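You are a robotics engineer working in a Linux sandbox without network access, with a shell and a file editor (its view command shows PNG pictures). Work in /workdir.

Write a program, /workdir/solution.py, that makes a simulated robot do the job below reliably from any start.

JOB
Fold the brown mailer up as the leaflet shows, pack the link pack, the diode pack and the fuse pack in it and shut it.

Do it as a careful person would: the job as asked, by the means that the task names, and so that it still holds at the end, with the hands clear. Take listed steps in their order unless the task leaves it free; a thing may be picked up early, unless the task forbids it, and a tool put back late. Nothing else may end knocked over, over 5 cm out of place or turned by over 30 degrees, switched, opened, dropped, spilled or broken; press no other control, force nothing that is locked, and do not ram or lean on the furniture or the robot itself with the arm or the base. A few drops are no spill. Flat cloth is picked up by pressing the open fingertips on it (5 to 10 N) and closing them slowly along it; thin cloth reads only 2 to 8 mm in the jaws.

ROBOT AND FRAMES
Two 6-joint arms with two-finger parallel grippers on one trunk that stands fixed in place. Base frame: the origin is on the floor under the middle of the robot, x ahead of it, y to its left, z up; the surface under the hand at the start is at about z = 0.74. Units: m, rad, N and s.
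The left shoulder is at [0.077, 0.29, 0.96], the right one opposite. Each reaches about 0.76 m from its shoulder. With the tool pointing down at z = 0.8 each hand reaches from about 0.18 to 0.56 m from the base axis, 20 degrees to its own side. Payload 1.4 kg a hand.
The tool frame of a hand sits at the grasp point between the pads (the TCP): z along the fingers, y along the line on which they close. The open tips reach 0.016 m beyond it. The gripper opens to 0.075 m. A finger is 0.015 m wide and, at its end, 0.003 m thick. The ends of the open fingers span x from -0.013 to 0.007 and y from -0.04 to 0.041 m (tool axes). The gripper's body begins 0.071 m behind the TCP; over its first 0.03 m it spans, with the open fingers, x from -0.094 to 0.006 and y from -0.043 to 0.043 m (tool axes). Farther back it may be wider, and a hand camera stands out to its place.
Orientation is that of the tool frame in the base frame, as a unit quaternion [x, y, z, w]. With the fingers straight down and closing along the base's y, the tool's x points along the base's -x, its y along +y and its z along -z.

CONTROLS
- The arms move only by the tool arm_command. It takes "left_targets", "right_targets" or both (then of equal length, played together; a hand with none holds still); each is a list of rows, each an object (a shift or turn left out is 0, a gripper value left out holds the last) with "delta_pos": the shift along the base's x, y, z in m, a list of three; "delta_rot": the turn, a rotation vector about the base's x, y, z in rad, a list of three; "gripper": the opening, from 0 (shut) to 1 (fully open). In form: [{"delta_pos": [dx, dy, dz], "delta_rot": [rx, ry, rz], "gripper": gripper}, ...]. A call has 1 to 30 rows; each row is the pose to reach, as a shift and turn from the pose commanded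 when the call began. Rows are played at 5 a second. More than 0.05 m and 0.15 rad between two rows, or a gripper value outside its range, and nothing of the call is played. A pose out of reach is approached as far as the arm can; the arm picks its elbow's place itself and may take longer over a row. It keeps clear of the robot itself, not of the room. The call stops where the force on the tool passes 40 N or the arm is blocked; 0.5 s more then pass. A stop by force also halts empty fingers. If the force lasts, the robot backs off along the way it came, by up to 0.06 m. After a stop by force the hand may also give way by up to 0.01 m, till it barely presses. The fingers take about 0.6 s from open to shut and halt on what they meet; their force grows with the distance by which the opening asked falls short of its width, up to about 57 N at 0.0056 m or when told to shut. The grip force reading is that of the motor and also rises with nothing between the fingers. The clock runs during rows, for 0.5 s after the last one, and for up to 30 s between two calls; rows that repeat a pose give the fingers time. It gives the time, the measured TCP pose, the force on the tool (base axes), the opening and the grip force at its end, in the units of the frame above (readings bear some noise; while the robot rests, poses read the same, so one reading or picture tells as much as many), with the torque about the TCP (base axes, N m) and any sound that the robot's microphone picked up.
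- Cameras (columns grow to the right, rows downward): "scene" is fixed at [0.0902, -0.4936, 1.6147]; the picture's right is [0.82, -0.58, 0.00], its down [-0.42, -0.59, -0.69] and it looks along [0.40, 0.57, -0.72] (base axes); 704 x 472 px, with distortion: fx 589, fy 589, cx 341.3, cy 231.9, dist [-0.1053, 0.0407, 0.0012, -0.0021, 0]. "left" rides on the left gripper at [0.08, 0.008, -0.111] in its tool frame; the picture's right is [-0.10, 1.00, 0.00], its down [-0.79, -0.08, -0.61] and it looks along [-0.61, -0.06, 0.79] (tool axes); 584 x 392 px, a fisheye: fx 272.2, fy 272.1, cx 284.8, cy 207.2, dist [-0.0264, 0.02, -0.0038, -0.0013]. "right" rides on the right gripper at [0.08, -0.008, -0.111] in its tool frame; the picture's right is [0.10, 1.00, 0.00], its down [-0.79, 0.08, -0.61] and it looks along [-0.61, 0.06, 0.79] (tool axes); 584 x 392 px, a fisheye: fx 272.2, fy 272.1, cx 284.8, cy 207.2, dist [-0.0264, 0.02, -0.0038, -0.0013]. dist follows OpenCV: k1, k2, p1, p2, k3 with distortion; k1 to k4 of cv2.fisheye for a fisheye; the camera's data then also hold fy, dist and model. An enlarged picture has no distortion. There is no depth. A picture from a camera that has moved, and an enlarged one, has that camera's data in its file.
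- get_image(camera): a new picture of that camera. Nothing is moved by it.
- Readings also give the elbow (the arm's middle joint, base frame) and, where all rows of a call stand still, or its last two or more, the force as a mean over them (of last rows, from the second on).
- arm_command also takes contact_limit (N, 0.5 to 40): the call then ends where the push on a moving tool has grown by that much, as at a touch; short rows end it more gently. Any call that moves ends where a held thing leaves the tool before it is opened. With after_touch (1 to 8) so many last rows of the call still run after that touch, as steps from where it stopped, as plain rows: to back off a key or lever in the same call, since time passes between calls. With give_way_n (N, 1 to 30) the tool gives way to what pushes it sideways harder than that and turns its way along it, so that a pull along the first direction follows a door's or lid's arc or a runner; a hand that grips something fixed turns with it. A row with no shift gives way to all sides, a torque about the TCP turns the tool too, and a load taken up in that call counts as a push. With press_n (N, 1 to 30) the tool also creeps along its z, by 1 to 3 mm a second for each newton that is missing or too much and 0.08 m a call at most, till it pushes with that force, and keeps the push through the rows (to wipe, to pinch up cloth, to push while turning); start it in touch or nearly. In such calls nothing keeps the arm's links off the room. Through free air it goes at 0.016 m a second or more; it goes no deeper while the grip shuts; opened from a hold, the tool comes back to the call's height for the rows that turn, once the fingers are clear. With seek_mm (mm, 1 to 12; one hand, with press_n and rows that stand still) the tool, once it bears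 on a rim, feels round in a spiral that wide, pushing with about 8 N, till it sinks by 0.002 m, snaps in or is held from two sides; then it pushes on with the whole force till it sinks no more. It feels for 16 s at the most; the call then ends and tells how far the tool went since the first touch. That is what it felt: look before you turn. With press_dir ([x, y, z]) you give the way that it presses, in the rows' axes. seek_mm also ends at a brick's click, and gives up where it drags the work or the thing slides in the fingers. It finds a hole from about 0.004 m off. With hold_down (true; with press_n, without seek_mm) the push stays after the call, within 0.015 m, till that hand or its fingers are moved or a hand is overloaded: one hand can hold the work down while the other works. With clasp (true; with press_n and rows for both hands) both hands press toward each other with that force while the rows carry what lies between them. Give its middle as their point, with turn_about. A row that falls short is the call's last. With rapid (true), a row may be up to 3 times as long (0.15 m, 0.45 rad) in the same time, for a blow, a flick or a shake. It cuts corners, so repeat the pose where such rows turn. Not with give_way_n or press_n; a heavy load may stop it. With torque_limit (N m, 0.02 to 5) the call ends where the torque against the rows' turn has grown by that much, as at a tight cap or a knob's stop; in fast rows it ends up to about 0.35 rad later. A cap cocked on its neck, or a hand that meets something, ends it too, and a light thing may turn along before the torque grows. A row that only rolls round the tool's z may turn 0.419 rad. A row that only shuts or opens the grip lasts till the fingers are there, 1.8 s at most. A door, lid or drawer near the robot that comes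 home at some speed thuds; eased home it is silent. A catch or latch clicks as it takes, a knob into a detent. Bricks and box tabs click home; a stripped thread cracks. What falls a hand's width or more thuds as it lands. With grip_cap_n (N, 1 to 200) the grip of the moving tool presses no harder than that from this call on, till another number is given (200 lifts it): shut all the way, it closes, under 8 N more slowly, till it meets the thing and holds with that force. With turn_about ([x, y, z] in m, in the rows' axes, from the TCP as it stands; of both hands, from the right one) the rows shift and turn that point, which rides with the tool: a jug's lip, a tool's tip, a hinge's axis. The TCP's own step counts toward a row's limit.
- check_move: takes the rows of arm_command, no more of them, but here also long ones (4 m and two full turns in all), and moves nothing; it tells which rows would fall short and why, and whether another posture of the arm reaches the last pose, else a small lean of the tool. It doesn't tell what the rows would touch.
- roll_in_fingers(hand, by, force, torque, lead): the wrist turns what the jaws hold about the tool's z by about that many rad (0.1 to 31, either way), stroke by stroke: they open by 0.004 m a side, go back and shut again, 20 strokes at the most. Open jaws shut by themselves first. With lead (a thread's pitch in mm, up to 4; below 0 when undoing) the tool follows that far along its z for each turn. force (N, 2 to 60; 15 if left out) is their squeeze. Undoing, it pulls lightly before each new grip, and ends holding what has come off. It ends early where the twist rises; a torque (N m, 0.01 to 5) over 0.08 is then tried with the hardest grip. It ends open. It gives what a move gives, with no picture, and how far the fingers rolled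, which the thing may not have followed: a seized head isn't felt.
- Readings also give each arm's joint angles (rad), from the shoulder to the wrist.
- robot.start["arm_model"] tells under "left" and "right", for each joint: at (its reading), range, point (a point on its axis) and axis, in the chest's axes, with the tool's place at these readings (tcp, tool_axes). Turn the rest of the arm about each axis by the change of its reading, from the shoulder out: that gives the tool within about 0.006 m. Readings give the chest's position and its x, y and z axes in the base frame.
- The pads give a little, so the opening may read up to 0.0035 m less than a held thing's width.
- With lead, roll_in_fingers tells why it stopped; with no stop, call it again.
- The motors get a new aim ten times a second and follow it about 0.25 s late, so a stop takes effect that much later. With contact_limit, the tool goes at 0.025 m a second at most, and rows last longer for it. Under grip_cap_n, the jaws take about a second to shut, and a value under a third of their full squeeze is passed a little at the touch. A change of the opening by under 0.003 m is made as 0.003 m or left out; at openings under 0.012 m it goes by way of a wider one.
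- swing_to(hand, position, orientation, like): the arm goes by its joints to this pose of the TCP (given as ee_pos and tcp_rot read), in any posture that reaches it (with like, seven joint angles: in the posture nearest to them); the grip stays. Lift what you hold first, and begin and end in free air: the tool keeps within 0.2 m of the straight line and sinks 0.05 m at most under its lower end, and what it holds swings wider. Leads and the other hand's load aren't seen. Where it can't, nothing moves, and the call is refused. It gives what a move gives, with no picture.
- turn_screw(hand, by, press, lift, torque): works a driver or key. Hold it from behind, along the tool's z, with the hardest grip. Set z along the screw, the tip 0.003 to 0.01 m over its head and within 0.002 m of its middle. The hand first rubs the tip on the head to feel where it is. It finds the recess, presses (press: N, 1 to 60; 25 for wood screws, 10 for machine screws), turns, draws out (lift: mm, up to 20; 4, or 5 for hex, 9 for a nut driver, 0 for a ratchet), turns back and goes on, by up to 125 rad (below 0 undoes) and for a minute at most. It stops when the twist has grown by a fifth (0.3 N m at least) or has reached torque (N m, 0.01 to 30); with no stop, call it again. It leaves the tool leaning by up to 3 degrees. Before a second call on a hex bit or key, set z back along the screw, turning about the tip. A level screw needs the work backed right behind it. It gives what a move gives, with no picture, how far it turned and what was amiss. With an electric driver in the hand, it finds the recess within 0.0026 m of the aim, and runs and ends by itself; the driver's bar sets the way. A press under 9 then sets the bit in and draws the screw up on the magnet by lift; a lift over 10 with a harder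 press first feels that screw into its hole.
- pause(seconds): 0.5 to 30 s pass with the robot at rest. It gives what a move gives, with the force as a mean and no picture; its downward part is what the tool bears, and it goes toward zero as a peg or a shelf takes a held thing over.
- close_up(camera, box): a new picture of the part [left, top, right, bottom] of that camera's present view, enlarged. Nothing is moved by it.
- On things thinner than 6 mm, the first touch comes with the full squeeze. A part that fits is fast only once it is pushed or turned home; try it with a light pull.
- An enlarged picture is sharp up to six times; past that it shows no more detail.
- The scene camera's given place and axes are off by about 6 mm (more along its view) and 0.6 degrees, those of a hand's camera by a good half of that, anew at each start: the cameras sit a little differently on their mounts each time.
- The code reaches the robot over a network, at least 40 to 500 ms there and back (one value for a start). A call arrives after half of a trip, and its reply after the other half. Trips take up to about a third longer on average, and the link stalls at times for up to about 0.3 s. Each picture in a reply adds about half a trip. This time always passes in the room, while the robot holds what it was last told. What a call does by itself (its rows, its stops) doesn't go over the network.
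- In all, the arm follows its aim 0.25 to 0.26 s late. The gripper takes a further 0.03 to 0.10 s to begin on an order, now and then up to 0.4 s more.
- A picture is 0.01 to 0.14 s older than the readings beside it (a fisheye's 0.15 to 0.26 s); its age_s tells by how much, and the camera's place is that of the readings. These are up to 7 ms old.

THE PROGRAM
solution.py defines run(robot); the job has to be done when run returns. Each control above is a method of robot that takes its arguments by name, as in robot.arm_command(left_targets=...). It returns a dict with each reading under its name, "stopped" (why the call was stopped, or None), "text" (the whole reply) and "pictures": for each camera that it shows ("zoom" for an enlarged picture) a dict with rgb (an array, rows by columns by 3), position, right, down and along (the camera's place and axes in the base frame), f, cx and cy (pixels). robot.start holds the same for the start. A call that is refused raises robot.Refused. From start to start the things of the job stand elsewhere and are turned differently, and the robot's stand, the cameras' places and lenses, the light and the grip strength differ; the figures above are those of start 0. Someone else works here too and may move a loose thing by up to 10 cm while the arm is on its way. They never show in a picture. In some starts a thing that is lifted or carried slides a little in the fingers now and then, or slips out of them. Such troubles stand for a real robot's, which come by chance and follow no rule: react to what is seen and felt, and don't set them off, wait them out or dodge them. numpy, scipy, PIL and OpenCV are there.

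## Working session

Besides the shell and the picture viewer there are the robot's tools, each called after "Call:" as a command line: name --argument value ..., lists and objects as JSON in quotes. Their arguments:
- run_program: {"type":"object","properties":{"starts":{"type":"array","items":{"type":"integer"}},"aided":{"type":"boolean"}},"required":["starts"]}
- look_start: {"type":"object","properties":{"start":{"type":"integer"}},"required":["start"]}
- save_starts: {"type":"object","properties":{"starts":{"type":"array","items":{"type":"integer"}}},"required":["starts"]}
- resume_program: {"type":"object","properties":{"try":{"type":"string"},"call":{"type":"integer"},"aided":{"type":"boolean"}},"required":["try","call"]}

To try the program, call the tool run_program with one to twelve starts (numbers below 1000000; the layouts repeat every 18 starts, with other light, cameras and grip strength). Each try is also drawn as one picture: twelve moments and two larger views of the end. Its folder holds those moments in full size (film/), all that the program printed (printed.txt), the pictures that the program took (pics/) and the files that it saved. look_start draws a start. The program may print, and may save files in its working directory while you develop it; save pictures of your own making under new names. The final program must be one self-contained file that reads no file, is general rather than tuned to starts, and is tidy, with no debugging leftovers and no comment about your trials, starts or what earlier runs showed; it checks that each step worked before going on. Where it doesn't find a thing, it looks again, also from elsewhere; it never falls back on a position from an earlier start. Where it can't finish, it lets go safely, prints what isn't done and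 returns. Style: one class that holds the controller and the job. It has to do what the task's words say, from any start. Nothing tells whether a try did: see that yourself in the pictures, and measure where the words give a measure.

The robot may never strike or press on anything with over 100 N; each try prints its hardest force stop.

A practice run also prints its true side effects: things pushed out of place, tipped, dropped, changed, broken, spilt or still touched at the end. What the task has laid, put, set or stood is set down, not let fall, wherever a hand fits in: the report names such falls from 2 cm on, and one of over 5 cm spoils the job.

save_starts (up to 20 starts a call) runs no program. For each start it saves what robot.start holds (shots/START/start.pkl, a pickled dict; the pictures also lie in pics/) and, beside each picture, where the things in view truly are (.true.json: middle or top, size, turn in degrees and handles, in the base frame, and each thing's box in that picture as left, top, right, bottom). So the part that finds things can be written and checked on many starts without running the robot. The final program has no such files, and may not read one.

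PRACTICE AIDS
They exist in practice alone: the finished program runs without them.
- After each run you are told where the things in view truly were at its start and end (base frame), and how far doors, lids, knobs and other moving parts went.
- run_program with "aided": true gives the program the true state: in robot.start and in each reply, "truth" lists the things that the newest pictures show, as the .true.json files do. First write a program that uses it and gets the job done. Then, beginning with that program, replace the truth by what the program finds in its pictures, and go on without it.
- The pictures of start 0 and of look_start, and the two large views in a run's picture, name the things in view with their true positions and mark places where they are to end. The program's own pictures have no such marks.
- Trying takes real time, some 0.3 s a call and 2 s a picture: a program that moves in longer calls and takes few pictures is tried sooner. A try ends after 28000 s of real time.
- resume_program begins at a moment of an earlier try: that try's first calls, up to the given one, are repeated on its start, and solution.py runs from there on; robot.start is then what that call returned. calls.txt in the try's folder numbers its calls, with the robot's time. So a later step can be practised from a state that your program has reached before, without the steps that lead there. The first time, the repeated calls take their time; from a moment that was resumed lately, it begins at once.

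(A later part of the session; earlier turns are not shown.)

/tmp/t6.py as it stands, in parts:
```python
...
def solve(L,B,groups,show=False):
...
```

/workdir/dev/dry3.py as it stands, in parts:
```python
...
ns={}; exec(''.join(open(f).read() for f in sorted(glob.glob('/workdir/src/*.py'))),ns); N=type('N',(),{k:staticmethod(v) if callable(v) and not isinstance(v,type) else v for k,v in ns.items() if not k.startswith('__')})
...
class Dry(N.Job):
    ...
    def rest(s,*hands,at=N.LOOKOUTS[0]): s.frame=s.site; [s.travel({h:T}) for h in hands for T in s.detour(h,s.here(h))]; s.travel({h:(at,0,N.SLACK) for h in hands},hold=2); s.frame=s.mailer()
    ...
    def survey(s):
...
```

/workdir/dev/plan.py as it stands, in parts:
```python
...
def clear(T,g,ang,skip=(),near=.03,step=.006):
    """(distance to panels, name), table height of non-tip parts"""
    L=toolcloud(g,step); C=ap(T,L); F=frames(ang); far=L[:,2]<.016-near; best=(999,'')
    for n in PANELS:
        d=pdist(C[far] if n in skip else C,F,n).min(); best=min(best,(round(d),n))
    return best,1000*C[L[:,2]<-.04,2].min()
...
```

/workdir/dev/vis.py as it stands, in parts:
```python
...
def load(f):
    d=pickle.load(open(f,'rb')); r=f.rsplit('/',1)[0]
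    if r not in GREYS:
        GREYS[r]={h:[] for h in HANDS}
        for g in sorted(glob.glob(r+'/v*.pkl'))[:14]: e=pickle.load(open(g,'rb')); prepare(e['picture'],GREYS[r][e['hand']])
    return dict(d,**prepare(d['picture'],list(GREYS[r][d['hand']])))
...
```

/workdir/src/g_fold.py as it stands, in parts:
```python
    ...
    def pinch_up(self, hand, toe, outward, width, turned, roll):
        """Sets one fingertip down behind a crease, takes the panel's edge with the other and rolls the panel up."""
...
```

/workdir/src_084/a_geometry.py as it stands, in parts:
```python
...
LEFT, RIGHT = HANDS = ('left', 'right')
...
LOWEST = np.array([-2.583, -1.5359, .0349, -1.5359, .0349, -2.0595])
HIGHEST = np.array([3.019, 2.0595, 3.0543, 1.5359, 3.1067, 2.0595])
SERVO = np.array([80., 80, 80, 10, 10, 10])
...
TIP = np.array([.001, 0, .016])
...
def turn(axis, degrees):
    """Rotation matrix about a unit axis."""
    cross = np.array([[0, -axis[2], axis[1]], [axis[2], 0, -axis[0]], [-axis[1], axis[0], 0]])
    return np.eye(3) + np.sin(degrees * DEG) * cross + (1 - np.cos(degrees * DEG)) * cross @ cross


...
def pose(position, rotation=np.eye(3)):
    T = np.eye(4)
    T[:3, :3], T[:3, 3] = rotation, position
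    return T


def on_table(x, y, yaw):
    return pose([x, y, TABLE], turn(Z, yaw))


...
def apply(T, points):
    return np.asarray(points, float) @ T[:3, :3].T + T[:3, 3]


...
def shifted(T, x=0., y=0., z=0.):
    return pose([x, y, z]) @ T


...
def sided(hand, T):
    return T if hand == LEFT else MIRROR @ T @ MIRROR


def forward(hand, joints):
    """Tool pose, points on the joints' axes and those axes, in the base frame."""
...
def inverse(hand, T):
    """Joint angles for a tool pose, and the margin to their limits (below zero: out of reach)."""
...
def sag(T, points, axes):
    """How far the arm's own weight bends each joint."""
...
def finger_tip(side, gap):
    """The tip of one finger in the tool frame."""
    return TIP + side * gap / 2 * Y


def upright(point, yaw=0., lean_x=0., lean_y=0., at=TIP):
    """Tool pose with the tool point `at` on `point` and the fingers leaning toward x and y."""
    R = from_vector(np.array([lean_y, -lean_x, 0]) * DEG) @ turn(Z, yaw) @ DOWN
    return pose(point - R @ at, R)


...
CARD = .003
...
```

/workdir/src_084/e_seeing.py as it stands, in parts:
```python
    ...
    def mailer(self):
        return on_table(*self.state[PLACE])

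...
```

View /workdir/pics/m1.png

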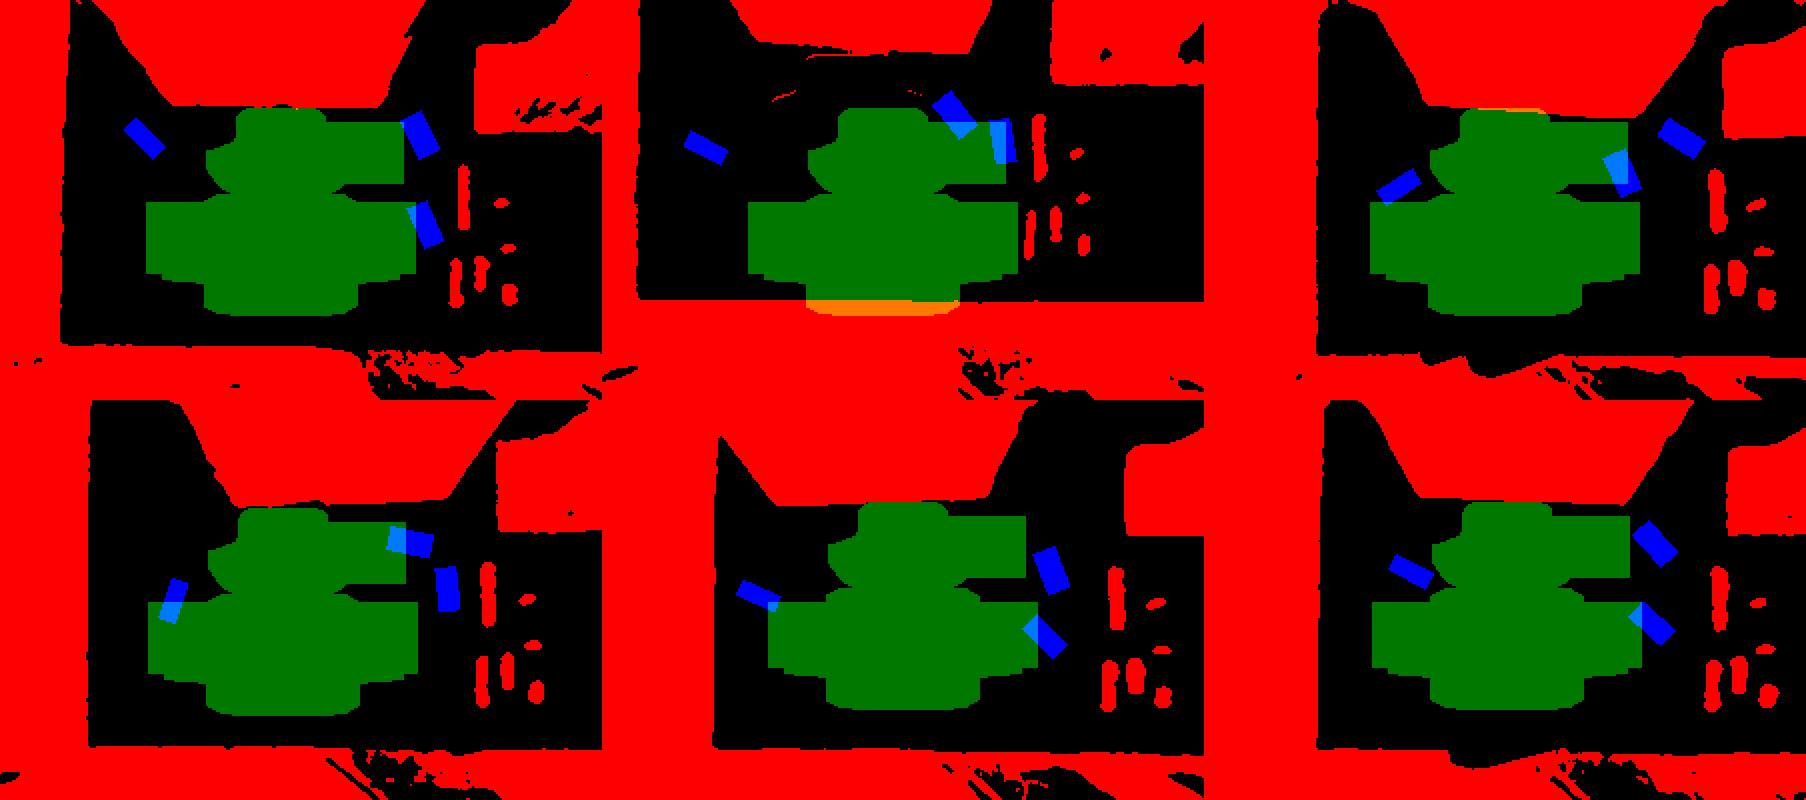

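```bash
cd /workdir; cat > /tmp/t3.py <<'EOF'
import sys,pickle,numpy as np; sys.argv=['x']
st=pickle.load(open('/workdir/runs/083_start131/survey.pkl','rb'))['state']
src=open('/workdir/dev/dry3.py').read().rsplit("if __name__",1)[0]; G={'__name__':'m','sys':sys}; exec(src,G); N=G['N']; ns=G['ns']
od=ns['off_deck']; rec=[]
def spy(T,g):
    U=od(T,g); rec.append((1000*(U[0,3]-T[0,3]),T[:3,3].copy())); return U
ns['off_deck']=spy
for place in ((.333,.09),(.333,.047)):
  for hand,y,lean in [('right',.06,-20),('right',.06,-10),('right',.06,0),('right',.06,-30),('right',.03,-20),('right',.03,-30),('right',-.035,-20),('right',-.06,-20),('right',-.06,-30),('right',-.06,-10),('left',.06,-20),('left',-.06,-20),('left',-.06,-30)]:
    f=G['Fake2'](5,True); j=G['Dry'](f,place); j.state=st.copy(); j.state[N.PLACE]=[*place,-1]; j.frame=j.site=j.mailer(); f.step='lift the front wall'
    j.rest(hand); rec.clear(); marks=[]; j.rec.clear()
    mv=j.move
    def move(*a,**k): mv(*a,**k); marks.append(len(rec))
    j.move=move
    try: j.pinch_up(hand,[-.052,y,N.CARD],-N.X,.069,(-90,0,lean),44)
    except RuntimeError as e: print(place,hand,y,lean,e); continue
    Q=np.array([r[2] for r in j.rec]); m=np.minimum(Q-N.LOWEST,N.HIGHEST-Q)[marks[0]:].min(0)
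    print(place,hand,y,lean,[float(round(max([r[0] for r in rec[a:b]]),1)) for a,b in zip([0]+marks,marks)][2:7], np.round(rec[marks[4]-1][1],3),'margin',m.round(2))
EOF
python3 /tmp/t3.py; sed -n 18,32p src/a_geometry.py
```

```text
(0.333, 0.09) right 0.06 -20 [5.3, 14.1, 24.5, 20.1, 0.0] [ 0.2   -0.054  0.721] margin [1.96 1.09 0.84 0.43 0.76 1.24]
(0.333, 0.09) right 0.06 -10 [0.0, 6.9, 17.1, 10.1, 0.0] [ 0.212 -0.03   0.722] margin [1.91 0.94 1.06 0.18 0.87 1.2 ]
(0.333, 0.09) right 0.06 0 [0.0, 0.0, 10.4, 0.0, 0.0] [0.225 0.006 0.717] margin [1.87 0.84 0.86 0.05 0.97 1.19]
(0.333, 0.09) right 0.06 -30 [12.0, 21.3, 33.2, 29.7, 4.4] [ 0.19  -0.087  0.717] margin [2.04 1.22 0.6  0.67 0.66 1.25]
(0.333, 0.09) right 0.03 -20 [4.4, 13.4, 23.5, 18.8, 0.0] [ 0.202 -0.029  0.716] margin [1.92 1.03 0.95 0.41 0.74 1.3 ]
(0.333, 0.09) right 0.03 -30 [10.9, 20.2, 31.7, 27.8, 3.8] [ 0.192 -0.063  0.713] margin [1.99 1.18 0.7  0.69 0.65 1.33]
(0.333, 0.09) right -0.035 -20 [2.4, 11.8, 21.5, 15.6, 0.0] [0.205 0.023 0.706] margin [1.85 0.87 0.92 0.32 0.72 1.42]
(0.333, 0.09) right -0.06 -20 [1.6, 11.1, 20.7, 14.4, 0.0] [0.207 0.044 0.701] margin [1.83 0.77 0.72 0.25 0.72 1.46]
(0.333, 0.09) right -0.06 -30 [7.7, 16.4, 26.9, 22.9, 3.5] [0.197 0.011 0.699] margin [1.88 1.03 1.05 0.7  0.63 1.56]
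(0.333, 0.09) right -0.06 -10 [0.0, 4.1, 14.0, 5.4, 0.0] [0.218 0.074 0.702] margin [1.81 0.63 0.35 0.05 0.81 1.37]
(0.333, 0.09) left 0.06 -20 [5.7, 13.4, 27.2, 23.7, 0.0] [0.198 0.203 0.738] margin [2.37 1.25 0.3  0.4  0.95 0.79]
(0.333, 0.09) left -0.06 -20 [6.4, 13.0, 24.7, 20.9, 0.0] [0.203 0.109 0.728] margin [2.04 1.16 0.6  0.44 0.81 1.07]
(0.333, 0.09) left -0.06 -30 [12.7, 19.8, 32.3, 29.6, 1.5] [0.192 0.139 0.723] margin [2.15 1.26 0.4  0.6  0.7  1.04]
(0.333, 0.047) right 0.06 -20 [5.8, 14.4, 25.2, 21.4, 0.0] [ 0.199 -0.088  0.726] margin [2.02 1.15 0.69 0.44 0.79 1.14]
(0.333, 0.047) right 0.06 -10 [0.0, 7.2, 17.6, 11.1, 0.0] [ 0.211 -0.066  0.728] margin [1.97 1.03 0.89 0.24 0.9  1.13]
(0.333, 0.047) right 0.06 0 [0.0, 0.0, 10.5, 0.0, 0.0] [ 0.225 -0.032  0.724] margin [1.92 0.89 1.01 0.05 1.   1.13]
(0.333, 0.047) right 0.06 -30 [12.7, 22.4, 35.0, 32.0, 4.5] [ 0.187 -0.119  0.723] margin [2.13 1.26 0.47 0.63 0.68 1.12]
(0.333, 0.047) right 0.03 -20 [4.9, 14.0, 24.4, 20.3, 0.0] [ 0.2   -0.064  0.722] margin [1.98 1.11 0.8  0.44 0.77 1.21]
(0.333, 0.047) right 0.03 -30 [11.7, 21.4, 33.5, 30.2, 4.3] [ 0.189 -0.097  0.719] margin [2.06 1.23 0.56 0.66 0.66 1.21]
(0.333, 0.047) right -0.035 -20 [3.0, 12.3, 22.2, 17.1, 0.0] [ 0.203 -0.012  0.713] margin [1.9  0.98 1.04 0.39 0.74 1.34]
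(0.333, 0.047) right -0.06 -20 [2.2, 11.6, 21.5, 15.9, 0.0] [0.205 0.008 0.709] margin [1.87 0.92 1.03 0.35 0.73 1.38]
(0.333, 0.047) right -0.06 -30 [8.6, 17.4, 27.9, 24.6, 3.9] [ 0.195 -0.024  0.706] margin [1.93 1.11 0.88 0.71 0.63 1.46]
(0.333, 0.047) right -0.06 -10 [0.0, 4.5, 14.4, 6.5, 0.0] [0.216 0.036 0.71 ] margin [1.84 0.72 0.62 0.05 0.83 1.32]
(0.333, 0.047) left 0.06 -20 [5.5, 12.6, 25.3, 22.1, 0.0] [0.2   0.17  0.735] margin [2.22 1.23 0.39 0.42 0.89 0.89]
(0.333, 0.047) left -0.06 -20 [5.8, 12.7, 23.7, 19.8, 0.0] [0.205 0.074 0.724] margin [1.97 1.11 0.75 0.43 0.77 1.17]
(0.333, 0.047) left -0.06 -30 [12.0, 18.8, 30.5, 27.3, 1.7] [0.195 0.106 0.718] margin [2.06 1.22 0.52 0.64 0.67 1.17]
SIGN = {LEFT: 1, RIGHT: -1}
OTHER = {LEFT: RIGHT, RIGHT: LEFT}
MIRROR = np.diag([1., -1, 1, 1])
SHOULDER = {hand: np.array([.06, .3 * k, .96]) for hand, k in SIGN.items()}

# The arms: joint ranges, servo stiffness, friction band, backlash and sag under load, from shoulder to wrist.
HOME = np.array([0, 0, np.pi / 2, np.pi / 2, np.pi / 2, 0])
LOWEST = np.array([-2.583, -1.5359, .0349, -1.5359, .0349, -2.0595])
HIGHEST = np.array([3.019, 2.0595, 3.0543, 1.5359, 3.1067, 2.0595])
SERVO = np.array([80., 80, 80, 10, 10, 10])
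FRICTION = np.array([.006, .028, .015, .014, .015, .014])
BIAS = np.array([0, .004, .002, .001, 0, 0])
BACKLASH = np.array([.0033, .0012, 0, .002, .0014, .0008])
SAG = np.array([0, .0009, .001, .008, .005, 0])
DOWN = np.diag([-1., 1, -1])
```

```bash
cd /workdir; cat > /tmp/t5.py <<'EOF'
import pickle,glob,numpy as np
ns={}; exec(''.join(open(f).read() for f in sorted(glob.glob('/workdir/src/*.py'))),ns); globals().update(ns)
np.set_printoptions(precision=1,suppress=True,linewidth=200)
hand=RIGHT
def case(X0,lean,flat,force,y0=.09,guard=off_deck,actual=-1.1,fx=0):
    toe=np.array([-.052,.06,CARD]); outward=-X; turned=(-90,0,lean); side=-np.sign(upright(toe,*turned)[:3,1]@outward)
    def rolled(angle,gap=.071):
        R=turn(np.cross(outward,Z),angle); return on_table(X0,y0,0)@sided(hand,pose(toe-R@toe,R)@upright(toe,*turned,finger_tip(side,gap+.002)))
    q=inverse(hand,rolled(flat))[0]; T,P,A=forward(hand,q); w=np.r_[fx,0,-force,0,0,0]
    tq=np.cross(A,apply(T,TIP)-P)@w[:3]; qc=np.clip(q+tq/SERVO-sag(T,P,A),LOWEST+.01,HIGHEST-.01); Tc=forward(hand,qc)[0]; Tg=guard(Tc,.074); qg=inverse(hand,Tg)[0]
    qa=inverse(hand,rolled(actual))[0]; T,P,A=forward(hand,qa); J=np.c_[np.cross(A,apply(T,TIP)-P),A]
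    W=np.linalg.solve(J,SERVO*(qg+sag(T,P,A)-qa))
    outer=-W[2]/2-W[4]/.073
    return f'shift {1000*(Tg[0,3]-Tc[0,3]):4.1f} F{W[:3]} M{W[3:]} outer {outer:.1f} toe {-W[2]-outer:.1f}'
for X0 in (.375,.345,.335,.33):
    for lean in (-20,-12):
        for flat in (-2.5,-5.5):
            print(X0,lean,flat,case(X0,lean,flat,18))
for f in (18,14,11): print(f,case(.333,-20,-4,f),'|',case(.333,-12,-4,f))
EOF
python3 /tmp/t5.py
```

```text
0.375 -20 -2.5 shift  0.0 F[ -8.1  -6.7 -18.3] M[ 2.  -2.1 -0.4] outer 38.3 toe -20.1
0.375 -20 -5.5 shift  0.0 F[-24.9 -19.9 -19.3] M[ 5.9 -6.5 -1.2] outer 99.1 toe -79.7
0.375 -12 -2.5 shift  0.0 F[ -8.3  -8.2 -18.3] M[ 2.3 -2.2 -0.1] outer 39.6 toe -21.4
0.375 -12 -5.5 shift  0.0 F[-25.2 -24.5 -19.2] M[ 7.  -6.8 -0.4] outer 102.8 toe -83.6
0.345 -20 -2.5 shift  0.0 F[ -7.   -5.6 -18.4] M[ 1.7 -1.8 -0.4] outer 33.9 toe -15.6
0.345 -20 -5.5 shift  4.0 F[-16.2 -13.7 -19.9] M[ 4.1 -4.4 -0.8] outer 70.2 toe -50.3
0.345 -12 -2.5 shift  0.0 F[ -6.9  -6.8 -18.3] M[ 2.  -1.8 -0.1] outer 34.4 toe -16.0
0.345 -12 -5.5 shift  0.0 F[-21.1 -20.3 -19.3] M[ 5.9 -5.6 -0.4] outer 86.7 toe -67.4
0.335 -20 -2.5 shift  7.7 F[  3.    0.7 -19.1] M[-0.3  0.4  0.2] outer 3.6 toe 15.5
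0.335 -20 -5.5 shift 13.0 F[ -4.3  -6.3 -20.9] M[ 1.9 -1.7 -0.2] outer 33.9 toe -13.1
0.335 -12 -2.5 shift  2.5 F[ -3.6  -4.1 -18.5] M[ 1.2 -1.1 -0.1] outer 23.7 toe -5.2
0.335 -12 -5.5 shift  8.4 F[-10.3 -12.  -20. ] M[ 3.4 -3.1 -0.2] outer 52.6 toe -32.6
0.33 -20 -2.5 shift 12.2 F[  8.7   4.3 -19.6] M[-1.4  1.7  0.4] outer -13.3 toe 32.9
0.33 -20 -5.5 shift 17.5 F[  1.5  -2.7 -21.4] M[ 0.8 -0.4  0.1] outer 16.5 toe 4.8
0.33 -12 -2.5 shift  7.1 F[  1.9   0.2 -18.9] M[-0.1  0.2  0. ] outer 6.7 toe 12.1
0.33 -12 -5.5 shift 13.0 F[ -4.7  -7.6 -20.3] M[ 2.1 -1.8 -0.1] outer 35.0 toe -14.7
18 shift 12.2 F[  1.6  -1.4 -20.1] M[ 0.4 -0.1  0.1] outer 11.8 toe 8.3 | shift  7.2 F[ -4.9  -6.5 -19.3] M[ 1.8 -1.6 -0.1] outer 31.7 toe -12.4
14 shift  6.6 F[ -5.4  -5.6 -15.7] M[ 1.7 -1.7 -0.3] outer 31.5 toe -15.8 | shift  3.0 F[ -9.7 -10.1 -15.1] M[ 2.9 -2.7 -0.2] outer 45.1 toe -30.0
11 shift  2.9 F[ -9.9  -8.4 -12.4] M[ 2.6 -2.8 -0.5] outer 44.1 toe -31.6 | shift  0.2 F[-12.9 -12.6 -12. ] M[ 3.7 -3.5 -0.2] outer 54.0 toe -42.1
```

```bash
cd /workdir; cat > /tmp/t5.py <<'EOF'
import pickle,glob,numpy as np
ns={}; exec(''.join(open(f).read() for f in sorted(glob.glob('/workdir/src/*.py'))),ns); globals().update(ns)
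np.set_printoptions(precision=1,suppress=True,linewidth=200)
hand=RIGHT
def case(X0,lean,flat,force,y0=.09,guard=off_deck,fx=0,extra=.010):
    toe=np.array([-.052,.06,CARD]); outward=-X; turned=(-90,0,lean); side=-np.sign(upright(toe,*turned)[:3,1]@outward)
    def rolled(angle,gap=.071):
        R=turn(np.cross(outward,Z),angle); return on_table(X0,y0,0)@sided(hand,pose(toe-R@toe,R)@upright(toe,*turned,finger_tip(side,gap+.002)))
    q=inverse(hand,rolled(flat))[0]; T,P,A=forward(hand,q); w=np.r_[fx,0,-force,0,0,0]
    tq=np.cross(A,apply(T,TIP)-P)@w[:3]; qc=np.clip(q+tq/SERVO-sag(T,P,A),LOWEST+.01,HIGHEST-.01); Tc=forward(hand,qc)[0]
    Tg=shifted(guard(shifted(Tc,-extra),.074),extra); qg=inverse(hand,Tg)[0]
    qa=inverse(hand,rolled(-1.1))[0]; T,P,A=forward(hand,qa); pts=sorted([apply(T,finger_tip(k,.073)) for k in (1,-1)],key=lambda p:p[0])
    Jo,Jt=(np.cross(A,p-P) for p in pts); C=np.c_[Jt,Jo[:,2]]; d=qg+sag(T,P,A)-qa
    F=np.linalg.solve(C.T@(C/SERVO[:,None]),C.T@d)
    return f'shift {1000*(Tg[0,3]-Tc[0,3]):4.1f} toe{-F[:3]} outer {-F[3]:5.1f}'
for X0 in (.375,.345,.34,.335,.33):
    for lean in (-20,-12):
        print(X0,lean,' | '.join(f'{flat} '+case(X0,lean,flat,18) for flat in (-2.5,-5.5,-8.5)))
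for f in (18,14,11): print(f,case(.333,-20,-4,f),'|',case(.333,-12,-4,f))
EOF
python3 /tmp/t5.py
```

```text
0.375 -20 -2.5 shift  0.0 toe[ 3.   0.2 -1.9] outer  20.0 | -5.5 shift  0.0 toe[  9.3   0.4 -24.7] outer  43.4 | -8.5 shift  0.0 toe[ 15.4   0.4 -46.8] outer  66.8
0.375 -12 -2.5 shift  0.0 toe[ 3.2  0.1 -2.4] outer  20.8 | -5.5 shift  0.0 toe[  9.8   0.1 -26.4] outer  45.9 | -8.5 shift  0.0 toe[ 16.2   0.1 -49.8] outer  70.9
0.345 -20 -2.5 shift  8.6 toe[-2.5 -0.  13.9] outer   5.5 | -5.5 shift 14.0 toe[ 0.2 -0.   1.4] outer  19.4 | -8.5 shift 20.5 toe[ 2.  -0.2 -8.4] outer  31.5
0.345 -12 -2.5 shift  3.3 toe[1.  0.1 3.9] outer  14.7 | -5.5 shift  9.2 toe[ 3.7  0.1 -8.7] outer  28.9 | -8.5 shift 15.6 toe[  5.9   0.1 -19.6] outer  41.8
0.34 -20 -2.5 shift 13.2 toe[-5.5 -0.1 22.1] outer  -2.0 | -5.5 shift 18.5 toe[-2.7 -0.1  9.6] outer  11.9 | -8.5 shift 25.0 toe[-1.  -0.3 -0.1] outer  23.8
0.34 -12 -2.5 shift  7.9 toe[-2.   0.2 12.4] outer   6.5 | -5.5 shift 13.8 toe[ 0.7  0.2 -0.1] outer  20.6 | -8.5 shift 20.2 toe[  2.9   0.2 -11. ] outer  33.6
0.335 -20 -2.5 shift 17.7 toe[-8.4 -0.2 30.2] outer  -9.6 | -5.5 shift 23.0 toe[-5.7 -0.2 17.8] outer   4.4 | -8.5 shift 29.5 toe[-4.  -0.5  8.3] outer  16.2
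0.335 -12 -2.5 shift 12.5 toe[-5.   0.2 20.8] outer  -1.6 | -5.5 shift 18.4 toe[-2.3  0.3  8.4] outer  12.4 | -8.5 shift 24.8 toe[-0.2  0.2 -2.4] outer  25.3
0.33 -20 -2.5 shift 22.2 toe[-11.4  -0.3  38.4] outer -17.0 | -5.5 shift 27.5 toe[-8.7 -0.3 26. ] outer  -3.1 | -8.5 shift 34.1 toe[-7.  -0.6 16.6] outer   8.6
0.33 -12 -2.5 shift 17.1 toe[-8.1  0.3 29.2] outer  -9.7 | -5.5 shift 23.0 toe[-5.4  0.3 17. ] outer   4.2 | -8.5 shift 29.3 toe[-3.3  0.2  6.2] outer  17.0
18 shift 22.2 toe[-8.3 -0.2 27.3] outer  -5.6 | shift 17.2 toe[-4.8  0.3 17.7] outer   2.3
14 shift 16.6 toe[-4.6 -0.3 14.9] outer   2.2 | shift 13.0 toe[-2.1  0.1  7.8] outer   8.2
11 shift 12.9 toe[-2.2 -0.3  6.5] outer   7.2 | shift 10.2 toe[-0.2  0.1  0.8] outer  12.1
```

```bash
cd /workdir; ls; wc -l src/*.py; cat src/*.py | cmp - solution.py && echo same
```

```text
__pycache__
dev
geo.py
pics
runs
shots
solution.py
src
src_075
src_077
src_080
src_081
src_082
src_083
src_084
start0
  261 src/a_geometry.py
  378 src/b_vision.py
  157 src/c_poses.py
  177 src/d_control.py
   83 src/e_seeing.py
  204 src/f_packs.py
  577 src/g_fold.py
 1837 total
same
```

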